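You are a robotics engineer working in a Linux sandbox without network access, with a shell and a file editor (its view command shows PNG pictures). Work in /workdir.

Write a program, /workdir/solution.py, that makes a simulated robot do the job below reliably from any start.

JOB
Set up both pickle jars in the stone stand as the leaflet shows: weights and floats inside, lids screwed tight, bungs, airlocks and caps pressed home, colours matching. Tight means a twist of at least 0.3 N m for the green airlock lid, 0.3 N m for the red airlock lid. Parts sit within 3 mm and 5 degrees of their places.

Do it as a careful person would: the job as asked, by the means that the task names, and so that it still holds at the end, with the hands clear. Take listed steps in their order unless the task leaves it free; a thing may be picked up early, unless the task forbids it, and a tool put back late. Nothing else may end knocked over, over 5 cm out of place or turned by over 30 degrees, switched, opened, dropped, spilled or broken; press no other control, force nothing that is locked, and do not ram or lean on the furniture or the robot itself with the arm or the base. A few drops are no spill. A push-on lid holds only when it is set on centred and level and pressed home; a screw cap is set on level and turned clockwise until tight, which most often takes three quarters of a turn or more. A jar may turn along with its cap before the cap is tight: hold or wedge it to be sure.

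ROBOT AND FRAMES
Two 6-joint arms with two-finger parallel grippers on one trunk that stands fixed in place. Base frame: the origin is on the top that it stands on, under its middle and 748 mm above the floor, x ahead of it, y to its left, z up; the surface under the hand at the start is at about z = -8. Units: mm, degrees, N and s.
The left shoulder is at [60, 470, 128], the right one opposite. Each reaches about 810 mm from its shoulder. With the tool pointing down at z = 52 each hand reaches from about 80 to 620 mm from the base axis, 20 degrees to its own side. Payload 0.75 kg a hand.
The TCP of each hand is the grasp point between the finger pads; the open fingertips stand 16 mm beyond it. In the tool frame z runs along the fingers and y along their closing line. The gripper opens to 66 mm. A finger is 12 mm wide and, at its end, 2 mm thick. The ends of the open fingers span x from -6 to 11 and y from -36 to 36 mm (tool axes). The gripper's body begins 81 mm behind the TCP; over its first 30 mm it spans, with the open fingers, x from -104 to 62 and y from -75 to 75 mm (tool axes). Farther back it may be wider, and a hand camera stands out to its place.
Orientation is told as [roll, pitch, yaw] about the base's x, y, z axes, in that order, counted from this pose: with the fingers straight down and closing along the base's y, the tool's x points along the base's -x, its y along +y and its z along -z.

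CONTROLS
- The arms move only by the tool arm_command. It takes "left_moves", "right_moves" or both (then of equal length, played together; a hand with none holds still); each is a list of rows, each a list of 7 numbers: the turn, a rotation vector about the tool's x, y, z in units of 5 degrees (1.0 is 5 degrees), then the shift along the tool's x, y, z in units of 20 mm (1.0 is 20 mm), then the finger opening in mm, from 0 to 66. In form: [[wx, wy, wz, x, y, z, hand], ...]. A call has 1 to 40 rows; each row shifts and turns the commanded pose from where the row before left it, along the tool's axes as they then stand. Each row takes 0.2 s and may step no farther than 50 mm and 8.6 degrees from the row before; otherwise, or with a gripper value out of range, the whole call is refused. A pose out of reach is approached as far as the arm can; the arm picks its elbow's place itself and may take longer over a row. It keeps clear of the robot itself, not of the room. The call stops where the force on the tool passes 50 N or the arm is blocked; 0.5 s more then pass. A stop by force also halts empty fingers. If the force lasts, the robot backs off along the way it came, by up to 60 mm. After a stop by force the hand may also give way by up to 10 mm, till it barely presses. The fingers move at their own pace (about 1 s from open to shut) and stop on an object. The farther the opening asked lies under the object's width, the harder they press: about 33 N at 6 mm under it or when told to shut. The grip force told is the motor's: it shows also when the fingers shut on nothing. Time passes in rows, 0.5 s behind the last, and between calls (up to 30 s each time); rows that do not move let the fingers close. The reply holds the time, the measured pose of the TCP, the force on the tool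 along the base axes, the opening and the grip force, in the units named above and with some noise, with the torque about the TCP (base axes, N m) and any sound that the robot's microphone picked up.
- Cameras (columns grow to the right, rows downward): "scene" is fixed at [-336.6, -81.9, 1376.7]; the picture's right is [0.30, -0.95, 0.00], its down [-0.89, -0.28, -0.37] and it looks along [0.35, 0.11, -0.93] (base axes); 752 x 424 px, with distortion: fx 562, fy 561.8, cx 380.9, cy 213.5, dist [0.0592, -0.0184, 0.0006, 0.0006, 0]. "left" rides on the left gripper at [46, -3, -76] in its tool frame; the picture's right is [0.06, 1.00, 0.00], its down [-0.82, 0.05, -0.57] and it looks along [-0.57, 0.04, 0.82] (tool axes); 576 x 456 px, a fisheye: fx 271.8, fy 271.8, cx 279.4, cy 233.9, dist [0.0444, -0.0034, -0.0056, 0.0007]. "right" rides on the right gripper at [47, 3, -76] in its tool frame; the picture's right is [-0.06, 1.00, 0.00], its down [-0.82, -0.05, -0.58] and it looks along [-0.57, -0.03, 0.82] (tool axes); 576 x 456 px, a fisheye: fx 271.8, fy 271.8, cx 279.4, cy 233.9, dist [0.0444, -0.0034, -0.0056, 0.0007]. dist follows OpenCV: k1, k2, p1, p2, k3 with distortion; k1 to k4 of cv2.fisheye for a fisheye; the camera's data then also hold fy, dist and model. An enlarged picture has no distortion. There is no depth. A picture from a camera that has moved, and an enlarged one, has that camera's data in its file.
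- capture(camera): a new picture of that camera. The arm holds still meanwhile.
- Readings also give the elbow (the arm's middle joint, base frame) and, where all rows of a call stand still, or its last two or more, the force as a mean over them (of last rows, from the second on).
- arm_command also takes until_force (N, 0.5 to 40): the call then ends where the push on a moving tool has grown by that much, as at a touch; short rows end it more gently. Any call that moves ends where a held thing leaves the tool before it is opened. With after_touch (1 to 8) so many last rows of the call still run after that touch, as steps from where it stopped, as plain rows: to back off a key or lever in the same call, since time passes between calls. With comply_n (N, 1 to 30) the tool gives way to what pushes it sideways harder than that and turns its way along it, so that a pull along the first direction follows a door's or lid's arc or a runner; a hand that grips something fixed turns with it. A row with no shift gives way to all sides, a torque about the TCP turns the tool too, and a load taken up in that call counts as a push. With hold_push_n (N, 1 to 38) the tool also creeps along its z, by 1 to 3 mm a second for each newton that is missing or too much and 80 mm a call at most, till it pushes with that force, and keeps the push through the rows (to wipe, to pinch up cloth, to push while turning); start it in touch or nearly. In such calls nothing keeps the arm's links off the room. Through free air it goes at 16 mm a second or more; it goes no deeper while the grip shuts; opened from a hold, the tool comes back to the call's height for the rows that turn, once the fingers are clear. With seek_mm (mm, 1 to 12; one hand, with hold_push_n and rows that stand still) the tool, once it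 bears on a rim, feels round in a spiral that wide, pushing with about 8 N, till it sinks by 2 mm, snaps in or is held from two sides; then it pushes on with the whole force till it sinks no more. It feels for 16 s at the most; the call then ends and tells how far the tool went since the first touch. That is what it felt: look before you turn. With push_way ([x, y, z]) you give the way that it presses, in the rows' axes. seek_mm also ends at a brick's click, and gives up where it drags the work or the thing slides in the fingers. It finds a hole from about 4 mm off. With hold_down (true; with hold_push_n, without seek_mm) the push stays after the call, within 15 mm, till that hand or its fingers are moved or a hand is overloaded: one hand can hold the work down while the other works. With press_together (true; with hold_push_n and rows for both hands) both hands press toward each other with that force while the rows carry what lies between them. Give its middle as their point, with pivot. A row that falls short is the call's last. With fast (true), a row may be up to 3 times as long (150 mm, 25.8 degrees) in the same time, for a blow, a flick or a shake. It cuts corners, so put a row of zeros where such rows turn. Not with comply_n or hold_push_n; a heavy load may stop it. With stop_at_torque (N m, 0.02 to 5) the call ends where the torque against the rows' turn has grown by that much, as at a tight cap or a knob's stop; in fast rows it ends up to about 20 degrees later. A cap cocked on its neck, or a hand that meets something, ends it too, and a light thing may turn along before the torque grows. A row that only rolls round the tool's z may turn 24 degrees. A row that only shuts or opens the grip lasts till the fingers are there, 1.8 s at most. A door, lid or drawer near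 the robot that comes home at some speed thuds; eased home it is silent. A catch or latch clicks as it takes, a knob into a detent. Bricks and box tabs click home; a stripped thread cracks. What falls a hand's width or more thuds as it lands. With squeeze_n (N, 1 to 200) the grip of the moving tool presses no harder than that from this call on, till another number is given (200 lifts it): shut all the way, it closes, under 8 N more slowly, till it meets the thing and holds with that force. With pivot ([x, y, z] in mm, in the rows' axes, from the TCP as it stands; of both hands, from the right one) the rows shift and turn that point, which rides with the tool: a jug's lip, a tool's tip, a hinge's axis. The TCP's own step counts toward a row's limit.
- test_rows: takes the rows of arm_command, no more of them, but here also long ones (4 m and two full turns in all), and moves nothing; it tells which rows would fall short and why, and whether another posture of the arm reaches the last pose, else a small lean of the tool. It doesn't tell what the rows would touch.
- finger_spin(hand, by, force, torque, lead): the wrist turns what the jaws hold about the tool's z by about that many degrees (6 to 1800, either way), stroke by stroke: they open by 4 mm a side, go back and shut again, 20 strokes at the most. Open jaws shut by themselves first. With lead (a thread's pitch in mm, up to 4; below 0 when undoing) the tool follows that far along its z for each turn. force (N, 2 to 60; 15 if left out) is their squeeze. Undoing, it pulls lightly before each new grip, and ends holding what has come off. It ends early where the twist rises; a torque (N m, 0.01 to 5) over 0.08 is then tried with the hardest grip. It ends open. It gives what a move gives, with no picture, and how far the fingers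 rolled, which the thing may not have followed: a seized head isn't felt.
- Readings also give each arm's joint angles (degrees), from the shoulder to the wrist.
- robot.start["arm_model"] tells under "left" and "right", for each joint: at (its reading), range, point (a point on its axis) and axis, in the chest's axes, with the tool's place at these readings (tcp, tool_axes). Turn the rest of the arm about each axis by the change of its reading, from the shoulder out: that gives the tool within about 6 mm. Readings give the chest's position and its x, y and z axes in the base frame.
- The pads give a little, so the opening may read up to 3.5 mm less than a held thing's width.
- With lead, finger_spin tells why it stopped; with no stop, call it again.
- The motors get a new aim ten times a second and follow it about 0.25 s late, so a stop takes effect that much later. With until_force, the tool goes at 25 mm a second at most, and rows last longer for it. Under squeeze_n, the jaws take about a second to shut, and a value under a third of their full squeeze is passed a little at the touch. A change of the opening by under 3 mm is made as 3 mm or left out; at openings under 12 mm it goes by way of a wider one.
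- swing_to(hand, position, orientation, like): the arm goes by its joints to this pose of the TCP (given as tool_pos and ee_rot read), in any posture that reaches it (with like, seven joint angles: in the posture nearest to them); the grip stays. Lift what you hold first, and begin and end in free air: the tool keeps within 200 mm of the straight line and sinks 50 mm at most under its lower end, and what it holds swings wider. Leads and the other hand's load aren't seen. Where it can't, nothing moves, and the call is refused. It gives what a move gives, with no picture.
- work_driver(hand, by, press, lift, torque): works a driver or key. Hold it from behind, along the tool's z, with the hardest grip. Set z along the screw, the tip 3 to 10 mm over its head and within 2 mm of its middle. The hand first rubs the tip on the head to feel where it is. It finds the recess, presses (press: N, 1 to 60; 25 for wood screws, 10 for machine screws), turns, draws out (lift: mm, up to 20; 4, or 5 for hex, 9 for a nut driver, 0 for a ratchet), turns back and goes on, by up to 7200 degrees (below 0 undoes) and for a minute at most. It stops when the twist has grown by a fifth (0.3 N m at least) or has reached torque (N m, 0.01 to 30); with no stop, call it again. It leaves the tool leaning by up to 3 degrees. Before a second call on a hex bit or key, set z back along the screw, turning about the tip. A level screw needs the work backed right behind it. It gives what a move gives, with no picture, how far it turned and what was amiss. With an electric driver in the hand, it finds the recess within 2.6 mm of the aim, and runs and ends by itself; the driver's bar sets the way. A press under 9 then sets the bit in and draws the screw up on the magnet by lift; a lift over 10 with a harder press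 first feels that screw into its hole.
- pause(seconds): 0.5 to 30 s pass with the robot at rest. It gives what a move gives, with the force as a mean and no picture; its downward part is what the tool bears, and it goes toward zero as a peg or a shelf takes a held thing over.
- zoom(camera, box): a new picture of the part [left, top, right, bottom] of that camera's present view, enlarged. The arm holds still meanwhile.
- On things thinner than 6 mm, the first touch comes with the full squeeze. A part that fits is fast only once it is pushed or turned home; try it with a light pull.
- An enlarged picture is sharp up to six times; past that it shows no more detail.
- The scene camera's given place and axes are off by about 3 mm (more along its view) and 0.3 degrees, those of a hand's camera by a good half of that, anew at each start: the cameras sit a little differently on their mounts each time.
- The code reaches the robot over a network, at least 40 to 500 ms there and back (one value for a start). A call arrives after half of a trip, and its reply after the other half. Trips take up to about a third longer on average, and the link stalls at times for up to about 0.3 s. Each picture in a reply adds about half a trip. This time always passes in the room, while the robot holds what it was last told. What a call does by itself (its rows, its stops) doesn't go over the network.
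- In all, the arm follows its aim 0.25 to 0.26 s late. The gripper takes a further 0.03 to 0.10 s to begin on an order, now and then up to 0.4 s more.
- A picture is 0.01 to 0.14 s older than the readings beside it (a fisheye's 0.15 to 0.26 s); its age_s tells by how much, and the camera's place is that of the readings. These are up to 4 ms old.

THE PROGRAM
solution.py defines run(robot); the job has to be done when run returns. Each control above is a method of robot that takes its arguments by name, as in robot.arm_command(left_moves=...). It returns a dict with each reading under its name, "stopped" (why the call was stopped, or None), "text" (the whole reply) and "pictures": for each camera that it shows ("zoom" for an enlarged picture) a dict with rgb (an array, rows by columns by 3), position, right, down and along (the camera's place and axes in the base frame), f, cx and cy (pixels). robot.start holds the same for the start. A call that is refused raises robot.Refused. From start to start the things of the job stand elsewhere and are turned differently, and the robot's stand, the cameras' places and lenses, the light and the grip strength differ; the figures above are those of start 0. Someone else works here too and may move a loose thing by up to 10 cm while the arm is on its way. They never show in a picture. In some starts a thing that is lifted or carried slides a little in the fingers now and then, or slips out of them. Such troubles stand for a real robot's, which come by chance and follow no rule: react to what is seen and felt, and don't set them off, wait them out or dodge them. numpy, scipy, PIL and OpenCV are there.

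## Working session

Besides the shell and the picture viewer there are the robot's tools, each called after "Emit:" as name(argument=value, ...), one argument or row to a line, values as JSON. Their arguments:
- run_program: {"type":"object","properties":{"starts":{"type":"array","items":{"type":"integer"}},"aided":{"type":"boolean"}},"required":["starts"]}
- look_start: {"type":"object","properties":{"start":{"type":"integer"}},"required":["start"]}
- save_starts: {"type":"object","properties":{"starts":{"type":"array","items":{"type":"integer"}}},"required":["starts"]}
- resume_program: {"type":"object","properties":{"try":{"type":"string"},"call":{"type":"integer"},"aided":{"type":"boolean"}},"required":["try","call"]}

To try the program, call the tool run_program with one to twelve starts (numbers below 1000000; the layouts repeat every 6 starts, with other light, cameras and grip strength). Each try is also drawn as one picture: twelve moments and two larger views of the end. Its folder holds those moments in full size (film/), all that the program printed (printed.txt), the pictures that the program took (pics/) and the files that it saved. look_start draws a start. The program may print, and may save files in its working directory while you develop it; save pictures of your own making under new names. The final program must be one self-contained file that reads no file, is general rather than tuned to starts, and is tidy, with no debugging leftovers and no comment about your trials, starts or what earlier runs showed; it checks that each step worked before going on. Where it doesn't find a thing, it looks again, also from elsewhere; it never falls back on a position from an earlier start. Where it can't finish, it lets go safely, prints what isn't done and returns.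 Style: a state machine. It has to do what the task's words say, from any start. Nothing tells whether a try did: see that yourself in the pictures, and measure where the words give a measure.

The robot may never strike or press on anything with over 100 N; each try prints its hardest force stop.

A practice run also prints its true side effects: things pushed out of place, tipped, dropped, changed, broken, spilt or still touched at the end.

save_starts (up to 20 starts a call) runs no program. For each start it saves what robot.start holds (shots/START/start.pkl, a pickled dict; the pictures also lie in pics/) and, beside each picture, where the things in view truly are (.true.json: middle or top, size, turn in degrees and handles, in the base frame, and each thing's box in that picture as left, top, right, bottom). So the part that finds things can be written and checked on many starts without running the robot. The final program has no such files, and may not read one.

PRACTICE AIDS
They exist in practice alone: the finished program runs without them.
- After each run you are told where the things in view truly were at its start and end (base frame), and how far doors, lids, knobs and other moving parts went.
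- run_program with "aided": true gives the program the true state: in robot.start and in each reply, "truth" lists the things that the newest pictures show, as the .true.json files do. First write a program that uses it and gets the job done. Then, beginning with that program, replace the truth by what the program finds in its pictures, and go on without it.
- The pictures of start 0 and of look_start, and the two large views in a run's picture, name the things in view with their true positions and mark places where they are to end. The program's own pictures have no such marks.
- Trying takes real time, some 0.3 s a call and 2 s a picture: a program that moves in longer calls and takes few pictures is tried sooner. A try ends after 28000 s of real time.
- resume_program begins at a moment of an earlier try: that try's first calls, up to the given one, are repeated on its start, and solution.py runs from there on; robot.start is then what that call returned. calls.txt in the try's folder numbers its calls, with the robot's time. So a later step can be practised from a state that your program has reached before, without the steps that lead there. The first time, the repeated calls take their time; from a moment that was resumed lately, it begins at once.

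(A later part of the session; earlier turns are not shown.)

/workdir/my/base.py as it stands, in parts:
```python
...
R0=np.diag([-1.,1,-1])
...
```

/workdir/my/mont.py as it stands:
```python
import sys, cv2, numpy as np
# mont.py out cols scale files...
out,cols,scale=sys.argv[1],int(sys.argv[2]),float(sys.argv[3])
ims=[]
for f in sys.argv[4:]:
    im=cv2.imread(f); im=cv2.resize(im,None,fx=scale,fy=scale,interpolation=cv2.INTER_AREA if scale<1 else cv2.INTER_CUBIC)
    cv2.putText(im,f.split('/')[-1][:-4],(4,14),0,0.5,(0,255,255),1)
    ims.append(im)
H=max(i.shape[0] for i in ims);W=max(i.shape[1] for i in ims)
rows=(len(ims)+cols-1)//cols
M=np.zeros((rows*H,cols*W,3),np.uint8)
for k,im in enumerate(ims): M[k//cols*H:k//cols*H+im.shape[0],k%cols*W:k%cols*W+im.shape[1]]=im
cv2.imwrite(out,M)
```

Emit:
run_program(
  starts=[2],
  aided=true,
)

```text
start 2: the program ran to its end; ended at 134 s after 172 calls; force stops 0; side effects: none; picture: runs/005_start2/film.png
truly, at the start (base frame, mm): jar stand middle [164.0, 13.0, 10.0], turned -69.0 degrees; green tomato jar middle [236.0, 210.0, 69.0], turned -91.0 degrees; pickle weight middle [243.0, 320.0, 16.0], turned -91.0 degrees; airlock float middle [47.0, 270.0, 20.0], turned -91.0 degrees; red pepper jar middle [211.0, -168.0, 69.0], turned -94.0 degrees; pickle weight middle [208.0, -278.0, 16.0], turned -94.0 degrees; airlock float middle [17.0, -211.0, 20.0], turned -94.0 degrees; green airlock lid middle [141.0, 211.0, 14.0], turned -91.0 degrees; green bung middle [61.0, 207.0, 14.0], turned -91.0 degrees; green airlock middle [153.0, 326.0, 42.0], turned -91.0 degrees; green airlock cap middle [63.0, 333.0, 9.0], turned -91.0 degrees; red airlock lid middle [117.0, -160.0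, 14.0], turned -94.0 degrees; red bung middle [37.0, -149.0, 14.0], turned -94.0 degrees; red airlock middle [118.0, -276.0, 42.0], turned -94.0 degrees; red airlock cap middle [27.0, -275.0, 9.0], turned -94.0 degrees; checked towel middle [288.0, -589.0, 15.0], its own corners [[260.0, -579.0, -6.0], [386.0, -541.0, -6.0], [389.0, -631.0, -6.0], [138.0, -678.0, -6.0]], 23% lying open
truly, at the end (base frame, mm): jar stand middle [164.0, 13.0, 10.0], turned -69.0 degrees; green tomato jar middle [236.0, 210.0, 69.0], turned -91.0 degrees; pickle weight middle [243.0, 320.0, 16.0], turned -91.0 degrees; airlock float middle [47.0, 270.0, 20.0], turned -91.0 degrees; red pepper jar middle [211.0, -168.0, 69.0], turned -94.0 degrees; pickle weight middle [208.0, -278.0, 16.0], turned -94.0 degrees; airlock float middle [17.0, -211.0, 20.0], turned -94.0 degrees; green airlock lid middle [141.0, 211.0, 14.0], turned -91.0 degrees; green bung middle [61.0, 207.0, 14.0], turned -91.0 degrees; green airlock middle [153.0, 326.0, 42.0], turned -91.0 degrees; green airlock cap middle [63.0, 333.0, 9.0], turned -91.0 degrees; red airlock lid middle [117.0, -160.0, 14.0], turned -94.0 degrees; red bung middle [37.0, -149.0, 14.0], turned -94.0 degrees; red airlock middle [118.0, -276.0, 42.0], turned -94.0 degrees; red airlock cap middle [27.0, -275.0, 9.0], turned -94.0 degrees; tomato board middle [147.0, 266.0, 8.0], turned -91.0 degrees
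66.0 0.1 stop None [] 1.7s
130 right t 107.1 cmd [ 118. -276.  130.] [ 0.  0. 90.] err [ 1.4 -0.4  1.6] [-0.9 -0.2 -0.1] F [0.5, -0.6, 4.5] T [-0.16, 0.12, 0.03] op 66.0 0.0 stop None [] 1.9s
133 right t 108.8 cmd [ 118. -346.  130.] [ 0.  0. 90.] err [-0.2  3.4 -1.6] [-0.7  0.4 -0. ] F [2.0, 6.5, 1.1] T [0.18, -0.06, -0.02] op 66.0 0.1 stop None [] 1.3s
136 right t 110.7 cmd [  27. -275.  120.] [ 0.  0. 90.] err [ 1.7 -5.9 -3.7] [-1.   0.7 -0.1] F [1.4, -6.0, -2.3] T [-0.2, 0.03, 0.01] op 66.0 0.1 stop None [] 1.5s
139 right t 112.3 cmd [  27. -345.  120.] [ 0.  0. 90.] err [ 2.4 -0.4 -0.9] [-1.   0.4 -0.1] F [-0.9, 6.2, 1.1] T [0.16, 0.09, 0.01] op 66.0 0.1 stop None [] 1.4s
142 right t 114.4 cmd [  17. -211.  120.] [ 0.  0. 90.] err [ 1.  -5.8 -4.1] [-1.   0.7  0. ] F [0.0, -6.7, -0.5] T [-0.23, -0.01, -0.03] op 66.0 0.1 stop None [] 1.8s
145 right t 116.1 cmd [  17. -281.  120.] [ 0.  0. 90.] err [ 2.8  1.1 -3.2] [-1.1  0.8  0. ] F [-0.8, 7.7, -0.4] T [0.15, 0.11, 0.02] op 66.0 0.2 stop None [] 1.4s
148 right t 118.2 cmd [  37. -149.  120.] [ 0.  0. 90.] err [-0.4 -1.4 -3.8] [-0.9  0.4  0. ] F [-0.5, -7.3, -1.8] T [0.2, 0.07, -0.04] op 66.0 0.1 stop None [] 1.8s
151 right t 119.9 cmd [  37. -219.  120.] [ 0.  0. 90.] err [ 1.4  1.6 -5.8] [-1.   1.1  0. ] F [-0.3, 7.2, -0.3] T [0.2, 0.04, 0.0] op 66.0 0.1 stop None [] 1.4s
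154 right t 121.8 cmd [ 117. -160.  175.] [ 0.  0. 90.] err [-0.8 -2.7 -3.4] [-0.9  0.4  0.1] F [-1.6, -6.8, -3.3] T [0.19, -0.03, -0.02] op 66.0 0.1 stop None [] 1.5s
157 right t 123.5 cmd [ 117. -230.  175.] [ 0.  0. 90.] err [-1.   2.  -4.6] [-0.8  1.   0. ] F [1.0, 7.5, 1.8] T [0.2, -0.06, -0.03] op 66.0 0.1 stop None [] 1.3s
160 right t 125.4 cmd [ 208. -278.  175.] [ 0.  0. 90.] err [-1.3 -0.3 -1.4] [-0.4  0.9  0.1] F [0.2, 1.6, -1.4] T [-0.03, 0.01, -0.01] op 66.0 0.0 stop None [] 1.6s
163 right t 127.1 cmd [ 208. -348.  175.] [ 0.  0. 90.] err [ 1.6  1.2 -0.1] [-0.4  0.6  0.1] F [4.9, 5.3, 2.1] T [0.1, -0.21, 0.02] op 66.0 0.1 stop None [] 1.3s
166 right t 129.6 cmd [ 211. -168.  190.] [ 0.  0. 90.] err [ 0.2 -2.3 -1.9] [-0.7  0.4 -0. ] F [-2.3, -7.1, -3.9] T [0.2, -0.07, 0.03] op 66.0 0.0 stop None [] 2.1s
169 right t 131.2 cmd [ 211. -238.  190.] [ 0.  0. 90.] err [-0.4  2.2 -5. ] [-0.2  1.2  0. ] F [3.8, 7.2, 1.9] T [-0.05, 0.02, 0.01] op 66.0 0.1 stop None [] 1.5s
172 right t 134.3 cmd [ 250. -400.  280.] [0. 0. 0.] err [ 0.3  2.4 -5.6] [-0.6  0.7  0.6] F [0.7, 0.8, -4.3] T [0.04, -0.19, 0.0] op 66.0 0.0 stop None [] 2.5s
```

```bash
cd /workdir; d=$(ls -d runs/* | tail -1); ls $d/pics | grep zoom.png | wc -l; grep -v "stop None" $d/printed.txt | cut -c1-300; python3 my/mont.py my/m.png 4 0.75 $(ls $d/pics/*zoom.png | head -16)
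```

```text
32
```

View /workdir/my/m.png

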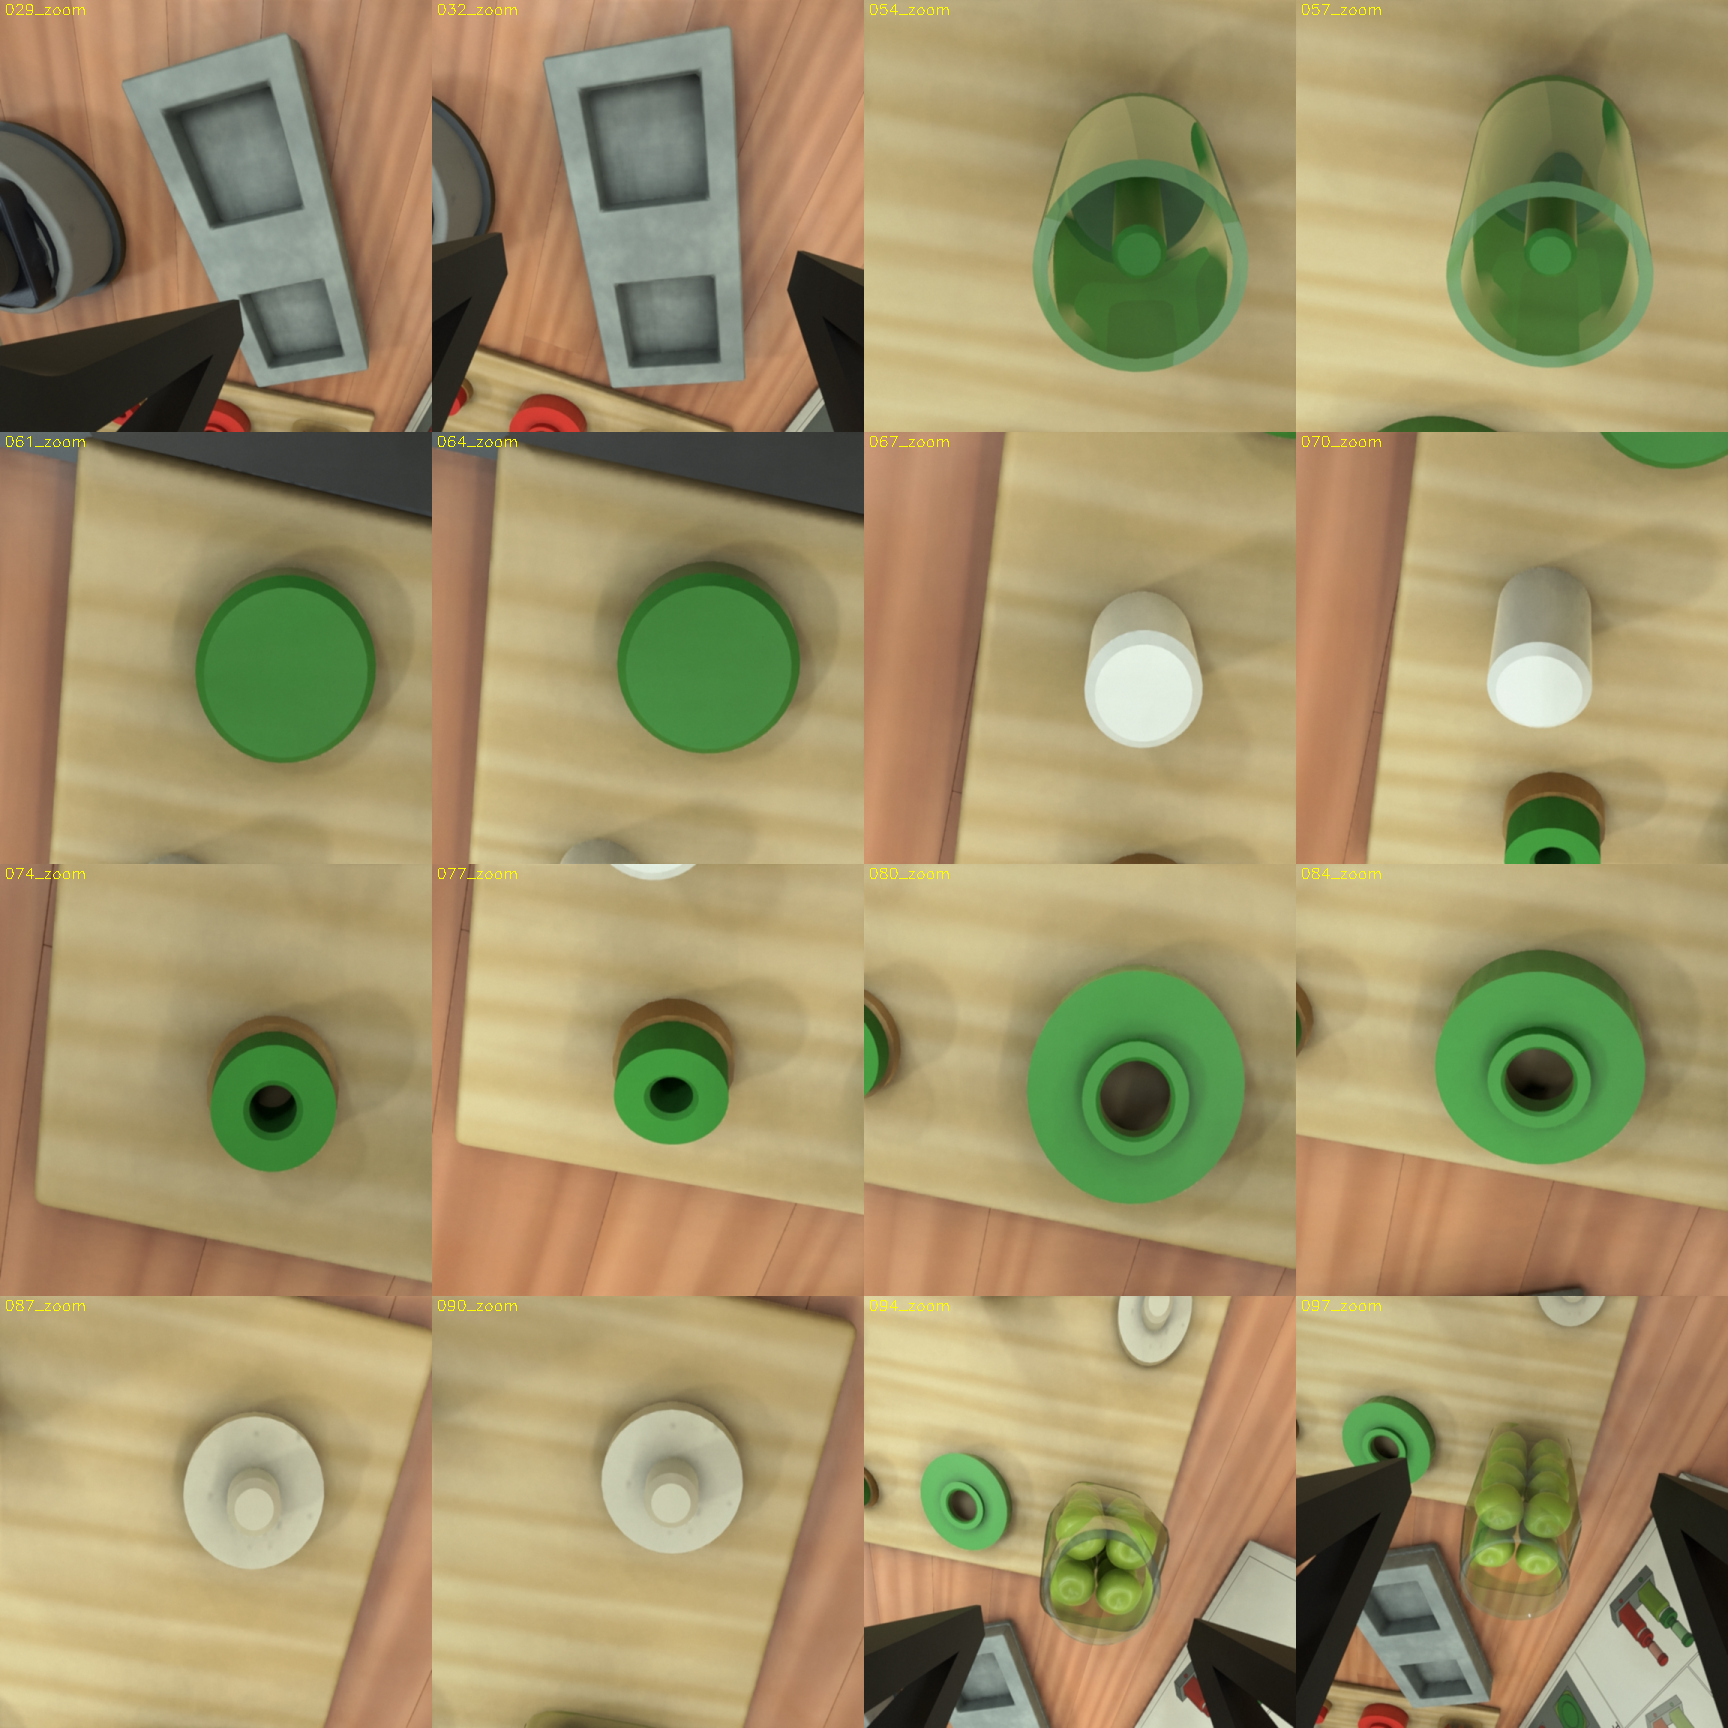

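```bash
cd /workdir; d=runs/005_start2/pics; ls $d/*zoom.png | tail -16 | tr '\n' ' '; python3 my/mont.py my/m.png 3 1.0 $d/094_zoom.png $d/097_zoom.png $(ls $d/*zoom.png | tail -2) $(ls $d/*zoom.png | tail -14 | head -2)
```

```text
runs/005_start2/pics/125_zoom.png runs/005_start2/pics/128_zoom.png runs/005_start2/pics/150_zoom.png runs/005_start2/pics/153_zoom.png runs/005_start2/pics/157_zoom.png runs/005_start2/pics/160_zoom.png runs/005_start2/pics/163_zoom.png runs/005_start2/pics/166_zoom.png runs/005_start2/pics/170_zoom.png runs/005_start2/pics/173_zoom.png runs/005_start2/pics/176_zoom.png runs/005_start2/pics/179_zoom.png runs/005_start2/pics/183_zoom.png runs/005_start2/pics/186_zoom.png runs/005_start2/pics/189_zoom.png runs/005_start2/pics/192_zoom.png 
```

View /workdir/my/m.png

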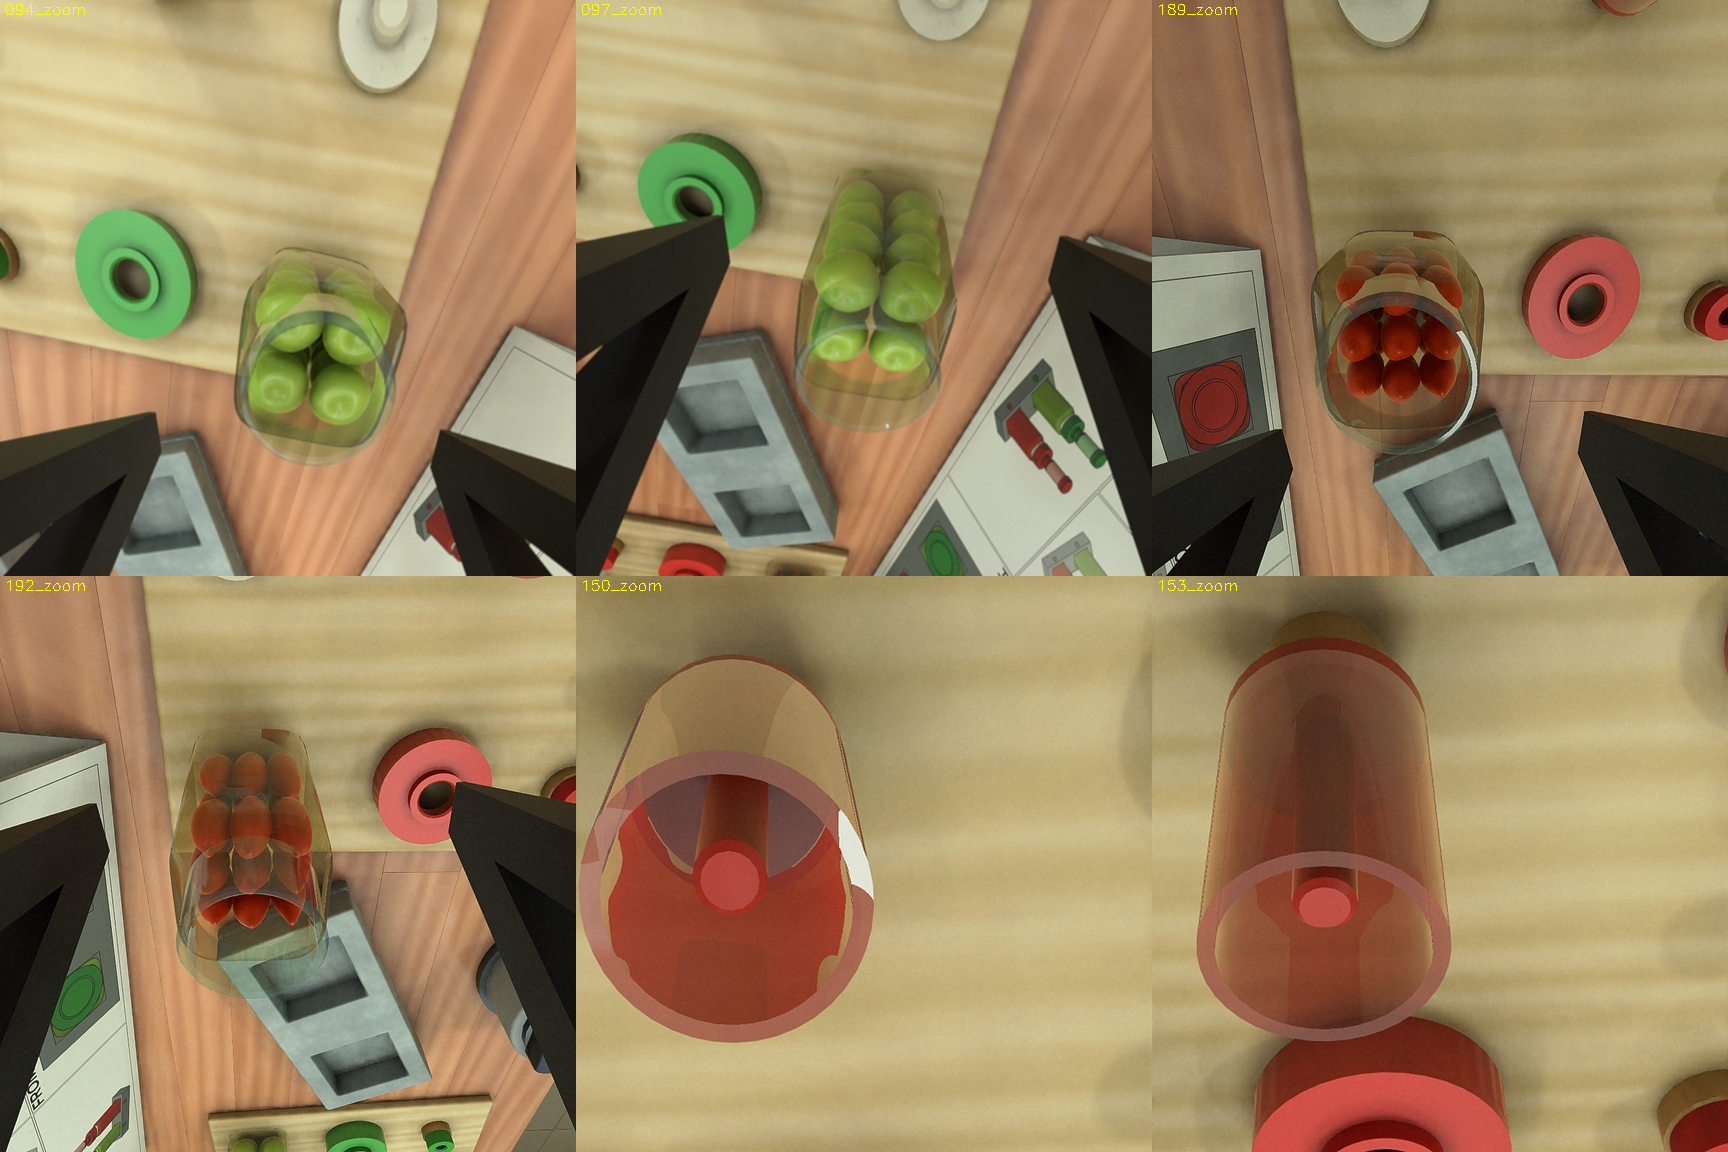

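```bash
cd /workdir
cat > my/vis.py <<'E'
import numpy as np, cv2, pickle, glob, json
from scipy.spatial.transform import Rotation as Rot
from scipy.ndimage import map_coordinates
def rv(w): return cv2.Rodrigues(np.asarray(w,float))[0]
def rz(a): return rv([0,0,np.radians(a)])
class View:
    def __init__(s,p):
        s.rgb=p['rgb']; s.R=np.array([p['right'],p['down'],p['along']],float).T
        u,_,vt=np.linalg.svd(s.R); s.R=u@vt
        s.t=np.array(p['position'],float); s.R0=s.R.copy(); s.t0=s.t.copy()
        s.f=np.array([p['f'],p.get('fy',p['f'])]); s.c=np.array([p['cx'],p['cy']]); s.model=p.get('model'); s.k=p.get('dist')
        s._im=None
    @property
    def im(s):
        if s._im is None: s._im=cv2.GaussianBlur(s.rgb.astype(np.float32),(0,0),0.7)
        return s._im
    def proj(s,P):
        c=(P-s.t)@s.R; k=s.k
        if s.model=='fisheye':
            r=np.hypot(c[...,0],c[...,1])+1e-9; th=np.arctan2(r,c[...,2]); t2=th*th
            xy=c[...,:2]*(th*(1+t2*(k[0]+t2*(k[1]+t2*(k[2]+t2*k[3]))))/r)[...,None]
            xy=np.where((th>1.25)[...,None],1e3,xy)
        else:
            xy=c[...,:2]/np.maximum(c[...,2:],1e-3)
            if s.model=='radial':
                x,y=xy[...,0],xy[...,1]; r2=np.minimum(x*x+y*y,2); g=1+r2*(k[0]+r2*(k[1]+r2*k[4]))
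                xy=np.stack([x*g+2*k[2]*x*y+k[3]*(r2+2*x*x),y*g+k[2]*(r2+2*y*y)+2*k[3]*x*y],-1)
        return xy*s.f+s.c
    def jac(s,P):
        return np.stack([(s.proj(P+d*.05)-s.proj(P-d*.05))/.1 for d in np.eye(3)],-1)
    def inside(s,uv,m=3):
        h,w=s.rgb.shape[:2]
        ok=(uv[...,0]>m)&(uv[...,0]<w-1-m)&(uv[...,1]>m)&(uv[...,1]<h-1-m)
        if s.model=='fisheye': ok&=np.linalg.norm(uv-s.c,axis=-1)<285
        return ok
    def sample(s,uv,im=None):
        im=s.im if im is None else im
        sh=uv.shape[:-1]; u=uv.reshape(-1,2).astype(np.float32); n=len(u); pad=(-n)%256
        u=np.vstack([u,np.zeros((pad,2),np.float32)]).reshape(-1,256,2)
        o=cv2.remap(im,u,None,cv2.INTER_CUBIC,borderMode=cv2.BORDER_REPLICATE)
        return o.reshape(n+pad,-1)[:n].reshape(*sh,-1)
def load(run):
    log=pickle.load(open(run+'/log.pkl','rb'))
    files=sorted(glob.glob(run+'/pics/*.png'),key=lambda f:int(f.split('/')[-1].split('_')[0]))
    files=[f for f in files if not f.split('/')[-1].startswith('000')]
    out=[]; last=log[0][2]; prev=last; k=0
    for n,kw,r in log[1:]:
        if 'left_tool_pos' in r: prev=last; last=r
        for c,p in r['pictures'].items():
            p=dict(p); p['rgb']=cv2.imread(files[k])[:,:,::-1].copy(); v=View(p); v.file=files[k]; k+=1
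            v.hand=kw['camera']; v.read=last; v.prev=prev; v.truth=r.get('truth'); v.zoom=c=='zoom'; out.append(v)
    return log,out
E
cat > my/ba0.py <<'E'
import sys; sys.path.insert(0,'my')
from vis import *
# geometry with named dims
D=dict(sx=97.6,sy=45.6,sh=34,pw=31,po=48,
 lid_r=29,lid_h=17,col_r=13,col_h=22,hole_r=9.5,
 bung_r=12.5,bung_h=20,bung_i=4.5,bung_ih=18.5,bung_lo=10,
 air_r=16.5,air_h=75,air_i=14,tube_r=3.5,tube_h=60,air_lo=20,
 fl_r=9,fl_h=34,fl_R=11,fl_H=32,cap_r=18,cap_h=12,cap_R=19.5,cap_H=10.5,
 w_r=19,w_h=10,k_r=5,k_h=26,jar_r=25,jar_i=22,jar_h=132)
RINGS={'lid':[('lid_r','lid_h'),('col_r','col_h'),('hole_r','col_h')],'bung':[('bung_r','bung_h'),('bung_i','bung_ih')],
 'airlock':[('air_r','air_h'),('air_i','air_h'),('tube_r','tube_h')],'float':[('fl_r','fl_h'),('fl_R','fl_H')],'cap':[('cap_r','cap_h'),('cap_R','cap_H')],
 'weight':[('w_r','w_h'),('k_r','k_h')],'jar':[]}
SOL={'lid':[(29,0,17),(13,0,22)],'bung':[(12.5,0,20)],'airlock':[(16.5,20,75)],'float':[(11,0,32)],'cap':[(19.5,0,10.5)],'weight':[(19,0,10),(6.5,0,25)],'jar':[(36,0,132)],'post':[(50,0,80),(30,0,700)]}
class Body:
    def __init__(s,kind,p,yaw): s.kind=kind; s.p=np.array(p,float); s.yaw=yaw; s.p0=s.p.copy()
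def bodies(truth):
    B=[]
    for t in truth:
        n=t['name']; k=n.split()[-1]
        if k in RINGS or k=='stand':
            z=t['foot_top_z'][0]-{'bung':1,'airlock':2}.get(k,0)
            B.append(Body(k,[*t['centre'][:2],z],t['yaw'])); B[-1].name=n
    return B
def pts(b,D,fine):
    P=[];T=[];tag=[]
    if b.kind=='stand':
        for (cx,hx,hy,tg) in ((0,D['sx'],D['sy'],'outer'),(D['po'],D['pw'],D['pw'],'pocket'),(-D['po'],D['pw'],D['pw'],'pocket')):
            for sg in (1,-1):
                n=24 if tg=='outer' else 10
                a=np.linspace(-.88,.88,n)
                P.append(np.c_[cx+a*hx,0*a+sg*hy,0*a+D['sh']]);T.append(np.tile([-sg,0,0],(n,1)));tag+=[tg]*n
                a=np.linspace(-.85,.85,10)
                P.append(np.c_[cx+0*a+sg*hx,a*hy,0*a+D['sh']]);T.append(np.tile([0,sg,0],(10,1)));tag+=[tg]*10
    else:
        for i,(r,h) in enumerate(RINGS[b.kind]):
            if not fine and (b.kind,i) not in (('lid',0),('cap',1),('bung',0),('weight',0),('float',1)): continue
            n=48 if fine else 24
            a=np.arange(n)*2*np.pi/n
            P.append(np.c_[D[r]*np.cos(a),D[r]*np.sin(a),0*a+D[h]]);T.append(np.c_[-np.sin(a),np.cos(a),0*a]);tag+=[r]*n
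    if not P: return np.zeros((0,3)),np.zeros((0,3)),np.array([])
    R=rz(b.yaw)
    return np.vstack(P)@R.T+b.p,np.vstack(T)@R.T,np.array(tag)
def hidden(P,c,B,me):
    d=c-P; hid=np.zeros(len(P),bool)
    for b in B+[Body('post',[0,0,0],0)]:
        for r,z0,z1 in SOL.get(b.kind,[]):
            if b is me and b.kind!='weight': continue
            t0=np.maximum((z0+b.p[2]-P[:,2])/d[:,2],0.002); t1=np.minimum((z1+b.p[2]-P[:,2])/d[:,2],1)
            q=P[:,:2]-b.p[:2]; t=np.clip(-(q*d[:,:2]).sum(1)/(d[:,:2]**2).sum(1),t0,t1)
            hid|=(t1>t0+.01)&(np.linalg.norm(q+t[:,None]*d[:,:2],axis=1)<r+(1.5 if b is not me else -.5))
    return hid
def measure(v,b,B,L):
    fine=v.zoom and np.linalg.norm(b.p-v.t)<330
    P,T,tag=pts(b,D,fine)
    if not len(P): return None
    uv=v.proj(P); ok=v.inside(uv,L+2)&~hidden(P,v.t,B,b)
    if not fine and b.kind!='stand':   # far-side silhouette only where wall is seen
        out=np.cross(T,[0,0,1]); d=v.t-P; d/=np.linalg.norm(d,axis=1)[:,None]
        ok&=(out*d).sum(1)<0.02
    ok&=np.linalg.norm(P-v.t,axis=1)<520
    if ok.sum()<4: return None
    idx=np.where(ok)[0]; P,T,uv=P[ok],T[ok],uv[ok]
    J=v.jac(P); t=np.einsum('nij,nj->ni',J,T); t/=np.linalg.norm(t,axis=1)[:,None]; n=np.c_[t[:,1],-t[:,0]]
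    s=np.arange(-L-1,L+1.01,.5)
    prof=sum(v.sample(uv[:,None]+s[None,:,None]*n[:,None]+o*t[:,None]) for o in (-1.5,0,1.5))/3
    g=np.linalg.norm(prof[:,2:]-prof[:,:-2],axis=2); ss=s[1:-1]
    pk=(g[:,1:-1]>=g[:,:-2])&(g[:,1:-1]>g[:,2:]); sc=np.where(pk,np.sqrt(g[:,1:-1])*np.exp(-.5*(ss[1:-1]/(L*.7))**2),0)
    k=sc.argmax(1)+1; a=np.arange(len(P)); y0,y1,y2=g[a,k-1],g[a,k],g[a,k+1]
    off=ss[k]+.25*(y0-y2)/np.minimum(y0-2*y1+y2,-1e-6)
    good=(sc.max(1)>0)&(y1>3)&(prof.max(2).min(1)>(42 if b.kind=='stand' or not fine else 0))
    return dict(b=b,v=v,fine=fine,idx=idx[good],m=(uv+off[:,None]*n)[good],n=n[good],tag=tag[idx[good]])
def coarse(v,B):
    best=None; im=v.im; sm=im.sum(2)+30
    ch={'green':(im[...,1]-np.maximum(im[...,0],im[...,2]))/sm,'red':(im[...,0]-im[...,1])/sm-.17}
    ch={k:cv2.GaussianBlur(np.clip(c*10,0,1),(0,0),1) for k,c in ch.items()}
    ch['grey']=cv2.GaussianBlur(((abs(im[...,0]-im[...,2])/sm<.05)&(sm>250)).astype(np.float32),(0,0),1)
    PP={k:[] for k in ch}
    a=np.arange(12)*np.pi/6
    for b in B:
        if b.kind in('lid','cap','bung'):
            r,h=RINGS[b.kind][0]; PP[b.name.split()[0]].append(b.p+np.c_[D[r]*.8*np.cos(a),D[r]*.8*np.sin(a),0*a+D[h]])
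        if b.kind=='stand':
            P,_,tag=pts(b,dict(D,sx=92,sy=40),0); PP['grey'].append(P[tag=='outer'][::2])
    PP={k:np.vstack(p) for k,p in PP.items()}
    R=v.R.copy(); c=np.zeros(3)
    for st in (1.5,.6,.3):
        res=[]
        for w in np.stack(np.meshgrid(*[np.arange(-4,5) if st>1 else np.arange(-2,3)]*3),-1).reshape(-1,3)*st+c:
            v.R=rv(np.radians(w))@R; sc=0
            for k in ch:
                uv=v.proj(PP[k]); ok=v.inside(uv); u=uv[ok].round().astype(int); sc+=ch[k][u[:,1],u[:,0]].sum()
            res.append((sc-.05*w@w,tuple(w)))
        c=np.array(max(res)[1])
    v.R=rv(np.radians(c))@R
def solve(V,B,M,free_b=True,dims=(),c=1.0):
    nv=len(V); nb=len(B); N=6*nv+4*nb+len(dims); vi={id(v):i for i,v in enumerate(V)}; bi={id(b):i for i,b in enumerate(B)}
    H=np.zeros((N,N)); g=np.zeros(N); allr=[]
    for m in M:
        v,b=m['v'],m['b']
        if not len(m['idx']): continue
        P=pts(b,D,m['fine'])[0][m['idx']]; r=((v.proj(P)-m['m'])*m['n']).sum(1); G=np.einsum('ni,nij->nj',m['n'],v.jac(P)); m['r']=r
        J=[-G,-np.cross(P-v.t,G),G,np.cross(P-b.p,G)[:,2:]*np.pi/180]; ix=list(range(6*vi[id(v)],6*vi[id(v)]+6))+list(range(6*nv+4*bi[id(b)],6*nv+4*bi[id(b)]+4))
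        if m['fine']:
            for k,d in enumerate(dims):
                dP=pts(b,dict(D,**{d:D[d]+1}),True)[0][m['idx']]-P
                if abs(dP).max()>0: J.append((G*dP).sum(1)[:,None]); ix.append(6*nv+4*nb+k)
        J=np.hstack(J); w=1/(1+(r/c)**2)**2/(.7**2)
        H[np.ix_(ix,ix)]+=J.T@(J*w[:,None]); g[ix]+=J.T@(w*r); allr.append(r)
    for i,v in enumerate(V):
        e=np.r_[v.t-v.t0,Rot.from_matrix(v.R@v.R0.T).as_rotvec()]; W=np.diag(1/np.r_[[15]*3,[.08]*3]**2); sl=slice(6*i,6*i+6)
        par=getattr(v,'parent',None)
        if par is not None:
            j=vi[id(par)]; s2=slice(6*j,6*j+6); e2=np.r_[par.t-par.t0,Rot.from_matrix(par.R@par.R0.T).as_rotvec()]; W=np.diag(1/np.r_[[.05]*3,[.0003]*3]**2)
            H[sl,sl]+=W;H[s2,s2]+=W;H[sl,s2]-=W;H[s2,sl]-=W; g[sl]+=W@(e-e2); g[s2]-=W@(e-e2)
        else: H[sl,sl]+=W; g[sl]+=W@e
    for i,b in enumerate(B):
        k=6*nv+4*i; sg=np.array([.3,.3,.02,1]) if free_b else np.full(4,1e-4)
        H[k:k+4,k:k+4]+=np.diag(1/sg**2); g[k:k+3]+=(b.p-b.p0)/sg[:3]**2
    for k in range(len(dims)): H[-1-k,-1-k]+=.3
    x=-np.linalg.solve(H,g)
    for i,v in enumerate(V): v.t=v.t+x[6*i:6*i+3]; v.R=rv(x[6*i+3:6*i+6])@v.R
    for i,b in enumerate(B): b.p=b.p+x[6*nv+4*i:6*nv+4*i+3]; b.yaw+=x[6*nv+4*i+3]
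    for k,d in enumerate(dims): D[d]+=x[6*nv+4*nb+k]
    C=np.linalg.inv(H)
    for i,v in enumerate(V): v.C=C[6*i:6*i+6,6*i:6*i+6]
    return np.median(abs(np.concatenate(allr))) if allr else 9
def allm(V,B,L): return [m for v in V for b in B for m in [measure(v,b,B,L*(2 if v.zoom else 1))] if m]
def draw(v,B,sc=1):
    im=cv2.resize(v.rgb[:,:,::-1],None,fx=sc,fy=sc,interpolation=cv2.INTER_CUBIC)
    for b in B:
        P=pts(b,D,True)[0]
        if len(P):
            uv=v.proj(P)
            for u in uv[v.inside(uv)]: cv2.circle(im,tuple(((u+.5)*sc-.5).round().astype(int)),1,(255,0,255),-1)
    return im
if __name__=='__main__':
    run=sys.argv[1]
    log,V=load(run); B=bodies(log[0][2]['truth'])
    F=[v for v in V if not v.zoom]
    for v in F:
        coarse(v,B)
        for L in (7,5,3,2):
            M=allm([v],B,L)
            for _ in range(3): e=solve([v],B,M,False,c=L/2.5)
        print(v.file[-14:],(v.t-v.t0).round(1),np.degrees(Rot.from_matrix(v.R@v.R0.T).as_rotvec()).round(2),round(e,2),sum(len(m['idx']) for m in M))
    for a,v in zip(V,V[1:]):
        if v.zoom: v.parent=a; v.t=v.t0+a.t-a.t0; v.R=a.R@a.R0.T@v.R0
    pickle.dump((V,B),open('my/ba.pkl','wb'))
E
python3 my/ba0.py runs/005_start2
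```

```text
s/005_left.png [-14.1   4.7   2.3] [-3.26  0.4   6.44] 0.19 152
s/007_left.png [-13.5   7.1  -1.1] [-2.87  1.6   6.08] 0.18 144
s/009_left.png [-9.4  5.2  0.2] [-1.51  2.79  5.6 ] 0.18 152
s/012_left.png [-6.3 -4.4  3.5] [0.04 2.64 5.93] 0.25 213
s/014_left.png [-4.4 -1.2  1.5] [-1.31  2.95  5.83] 0.23 200
s/016_left.png [-5.  -1.5  0.5] [-2.02  1.97  5.85] 0.18 164
s/019_left.png [-6.1  0.9  0.4] [-1.8   2.29  5.83] 0.25 162
s/021_left.png [-12.8   2.5  -0.4] [-1.46  1.47  5.82] 0.3 195
s/023_left.png [ -2.3 -14.6   7. ] [0.82 2.59 5.23] 0.24 157
s/026_left.png [ -8.7 -12.3   8.8] [-0.77  1.59  5.12] 0.14 152
s/028_left.png [ -2.  -10.7   5.3] [0.06 2.61 5.63] 0.25 129
s/031_left.png [  3.  -11.    4.7] [0.77 3.29 5.72] 0.3 161
s/034_left.png [-9.7 -1.6  1.4] [-0.91  1.99  6.55] 0.3 189
s/037_left.png [-8.   4.1  0.2] [-1.59  1.81  6.54] 0.24 198
s/039_left.png [-2.5 -1.8 -3.1] [-2.02  2.97  6.3 ] 0.22 160
s/041_left.png [-7.  -3.1  2. ] [-0.97  2.21  6.58] 0.27 205
s/044_left.png [-8.2 -2.   1.7] [-0.4   2.72  6.58] 0.24 221
s/046_left.png [-7.3 -3.5  4.8] [-0.54  3.05  6.24] 0.35 165
s/048_left.png [-2.4 -1.8  0.8] [-1.85  3.25  6.06] 0.27 201
s/051_left.png [-2.1 -2.5 -3. ] [-3.03  2.27  6.14] 0.27 125
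s/053_left.png [-4.2 -2.1  0.6] [-1.74  3.05  6.69] 0.23 197
s/056_left.png [-4.9 -2.5  0.8] [-1.95  2.71  6.58] 0.19 188
s/060_left.png [-9.1 -0.1  2.2] [-0.67  3.07  6.79] 0.29 207
s/063_left.png [-10.7   0.1   0.9] [-0.89  2.64  6.74] 0.22 191
s/066_left.png [-9.2 -1.2  2.2] [-0.29  2.68  7.12] 0.33 208
s/069_left.png [-10.6   0.2   1.3] [-0.59  2.74  6.81] 0.26 193
s/073_left.png [-10.3  -1.7   0.9] [-0.41  2.    7.16] 0.35 201
s/076_left.png [-9.5 -1.7  2.2] [-0.44  2.69  7.1 ] 0.29 216
s/079_left.png [-8.1 -1.6  0.6] [-1.24  2.55  6.73] 0.29 214
s/083_left.png [-5.1 -2.1  0.5] [-1.48  3.07  6.46] 0.27 200
s/086_left.png [-3.5 -1.8 -2.1] [-2.46  2.31  6.45] 0.37 157
s/089_left.png [-3.  -1.3 -2.6] [-2.73  2.11  6.55] 0.3 133
s/093_left.png [-3.8  0.6 -4.3] [-2.35  3.1   6.58] 0.29 159
s/096_left.png [-6.1 -1.2  0.3] [-2.19  2.    6.56] 0.29 184
/101_right.png [  3.6  -4.7 -10.5] [5.65 2.57 1.51] 0.3 74
/103_right.png [-1.  -2.8 -3.5] [4.88 2.85 1.7 ] 0.28 136
/105_right.png [-0.3 -7.7 -0.8] [3.   5.48 2.23] 0.29 137
/108_right.png [-5.8 -2.6  1.2] [2.81 4.38 1.13] 0.15 219
/110_right.png [-7.8 -0.7 -1.4] [3.53 3.25 1.11] 0.2 204
/112_right.png [-14.8   3.1   4.1] [3.24 1.2  1.54] 0.39 189
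/115_right.png [-9.4 -4.1  1.4] [4.21 1.99 1.07] 0.23 172
/117_right.png [-4.9 -1.8  0.9] [3.05 3.71 1.15] 0.26 218
/119_right.png [-12.1  -2.4   3.1] [3.18 2.08 1.41] 0.23 182
/121_right.png [-2.8 11.3  9.7] [1.82 3.17 1.42] 0.17 164
/124_right.png [-3.   2.4  5.8] [2.89 3.15 0.59] 0.19 155
/127_right.png [-9.3  0.2  4.2] [3.64 2.27 0.13] 0.34 183
/130_right.png [-5.6  1.2  0.9] [3.03 3.76 0.22] 0.27 208
/132_right.png [-8.2 -2.1 -0.7] [3.5  2.63 0.3 ] 0.33 197
/135_right.png [-2.9  0.6 -3.5] [4.26 2.82 0.18] 0.29 167
/137_right.png [-5.6 -1.  -0.8] [3.73 3.62 0.17] 0.2 167
/140_right.png [-7.4 -0.4  0.2] [2.43 4.62 0.18] 0.2 185
/142_right.png [-8.2 -2.4 -1. ] [2.04 4.8  1.17] 0.24 173
/144_right.png [-6.   2.5 -3.6] [4.   3.05 0.65] 0.27 146
/146_right.png [-3.9  0.3 -1.3] [ 4.87  0.48 -0.07] 0.12 61
/149_right.png [-9.   2.7 -2.1] [ 3.29  3.55 -0.53] 0.22 189
/152_right.png [-10.1   3.5  -3.1] [ 3.59  2.95 -0.07] 0.27 174
/156_right.png [-7.7  1.3 -3.2] [ 1.95  4.52 -0.38] 0.32 159
/159_right.png [-13.    0.7  -0.6] [ 1.17  4.55 -0.23] 0.29 171
/162_right.png [-9.2  1.3  1.2] [ 1.71  4.43 -0.76] 0.19 154
/165_right.png [-10.2   0.7  -0.3] [ 1.62  4.8  -0.75] 0.23 163
/169_right.png [-7.6  2.   2. ] [ 2.01  4.26 -0.64] 0.17 152
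/172_right.png [-8.7  1.3  0.7] [ 2.05  4.47 -0.82] 0.23 165
/175_right.png [-6.1  1.3  0.5] [2.93 3.89 0.08] 0.27 190
/178_right.png [-8.3  1.  -1.3] [ 3.18  3.72 -0.09] 0.22 211
/182_right.png [-4.4  1.9 -3.9] [4.15 2.7  0.07] 0.35 139
/185_right.png [-0.7  3.7 -6.4] [4.37 2.48 0.31] 0.17 83
/188_right.png [-8.   0.5 -0.3] [3.89 2.44 0.15] 0.31 187
/191_right.png [-5.6  1.4 -1.8] [3.97 2.61 0.15] 0.33 174
```

```bash
cd /workdir; cat > my/ba1.py <<'E'
import sys; sys.path.insert(0,'my')
from ba0 import *
V,B=pickle.load(open('my/ba.pkl','rb'))
V=[v for v in V if v.file[-13:-10] not in('101','146')]
for L in (3,2):
    M=allm(V,B,L)
    for _ in range(3): e=solve(V,B,M,True,c=L/2.5)
    print(e)
dims=['sx','sy','pw','po','lid_h','col_r','hole_r','bung_r','bung_i','bung_ih','air_r','air_i','tube_r','tube_h','fl_r','fl_H','cap_r','cap_H','w_h','k_r']
for L in (4,3,2,1.5):
    M=allm(V,B,L)
    for _ in range(3): e=solve(V,B,M,True,dims,c=L/2)
    print(e,{k:round(D[k],2) for k in dims})
for b in B: print(b.name,(b.p).round(2),round(b.yaw,2))
pickle.dump((V,B,D),open('my/ba1.pkl','wb'))
Z=[v for v in V if v.zoom]
ims=[draw(v,B) for v in Z]
cv2.imwrite('my/m.png',np.vstack([np.hstack([ims[i] for i in r]) for r in ((1,3,5),(7,9,11),(13,19,25))]))
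E
python3 my/ba1.py
```

```text
0.3122357702940861
0.260998903242739
0.28295133631818115 {'sx': np.float64(97.72), 'sy': np.float64(45.53), 'pw': np.float64(31.02), 'po': np.float64(48.1), 'lid_h': np.float64(17.94), 'col_r': np.float64(13.71), 'hole_r': np.float64(9.5), 'bung_r': np.float64(12.53), 'bung_i': np.float64(4.73), 'bung_ih': np.float64(18.89), 'air_r': np.float64(16.47), 'air_i': np.float64(14.08), 'tube_r': np.float64(3.43), 'tube_h': np.float64(60.02), 'fl_r': np.float64(9.02), 'fl_H': np.float64(31.95), 'cap_r': np.float64(17.57), 'cap_H': np.float64(10.02), 'w_h': np.float64(11.17), 'k_r': np.float64(5.0)}
0.24219114740714603 {'sx': np.float64(97.7), 'sy': np.float64(45.46), 'pw': np.float64(30.97), 'po': np.float64(47.97), 'lid_h': np.float64(17.8), 'col_r': np.float64(13.96), 'hole_r': np.float64(9.43), 'bung_r': np.float64(12.54), 'bung_i': np.float64(4.74), 'bung_ih': np.float64(18.88), 'air_r': np.float64(16.48), 'air_i': np.float64(14.14), 'tube_r': np.float64(3.39), 'tube_h': np.float64(60.09), 'fl_r': np.float64(9.01), 'fl_H': np.float64(31.99), 'cap_r': np.float64(17.54), 'cap_H': np.float64(10.06), 'w_h': np.float64(11.24), 'k_r': np.float64(5.01)}
0.2146287664861041 {'sx': np.float64(97.67), 'sy': np.float64(45.41), 'pw': np.float64(30.94), 'po': np.float64(47.87), 'lid_h': np.float64(17.84), 'col_r': np.float64(13.98), 'hole_r': np.float64(9.42), 'bung_r': np.float64(12.54), 'bung_i': np.float64(4.74), 'bung_ih': np.float64(18.88), 'air_r': np.float64(16.48), 'air_i': np.float64(14.12), 'tube_r': np.float64(3.36), 'tube_h': np.float64(60.07), 'fl_r': np.float64(9.01), 'fl_H': np.float64(32.02), 'cap_r': np.float64(17.53), 'cap_H': np.float64(10.06), 'w_h': np.float64(11.24), 'k_r': np.float64(5.01)}
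0.19241735126968681 {'sx': np.float64(97.57), 'sy': np.float64(45.37), 'pw': np.float64(30.91), 'po': np.float64(47.75), 'lid_h': np.float64(17.89), 'col_r': np.float64(13.97), 'hole_r': np.float64(9.42), 'bung_r': np.float64(12.54), 'bung_i': np.float64(4.74), 'bung_ih': np.float64(18.87), 'air_r': np.float64(16.47), 'air_i': np.float64(14.11), 'tube_r': np.float64(3.34), 'tube_h': np.float64(60.13), 'fl_r': np.float64(9.0), 'fl_H': np.float64(32.02), 'cap_r': np.float64(17.53), 'cap_H': np.float64(10.06), 'w_h': np.float64(11.25), 'k_r': np.float64(5.01)}
jar stand [164.31  12.97  -7.01] -68.73
green tomato jar [236. 210.   3.] -91.0
pickle weight [243.03 319.89   3.  ] -90.94
airlock float [ 46.77 270.66   3.01] -91.09
red pepper jar [ 211. -168.    3.] -94.0
pickle weight [ 207.85 -278.06    3.01] -93.8
airlock float [  16.95 -211.15    3.  ] -94.0
green airlock lid [141.5  211.36   2.99] -90.79
green bung [ 61.14 207.25   3.01] -90.89
green airlock [152.91 325.9    3.  ] -91.02
green airlock cap [ 62.89 333.42   3.  ] -91.22
red airlock lid [ 116.48 -160.6     2.99] -93.93
red bung [  36.86 -149.28    3.  ] -94.1
red airlock [ 118.31 -276.03    3.  ] -93.96
red airlock cap [  27.2  -275.29    3.  ] -94.05
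```

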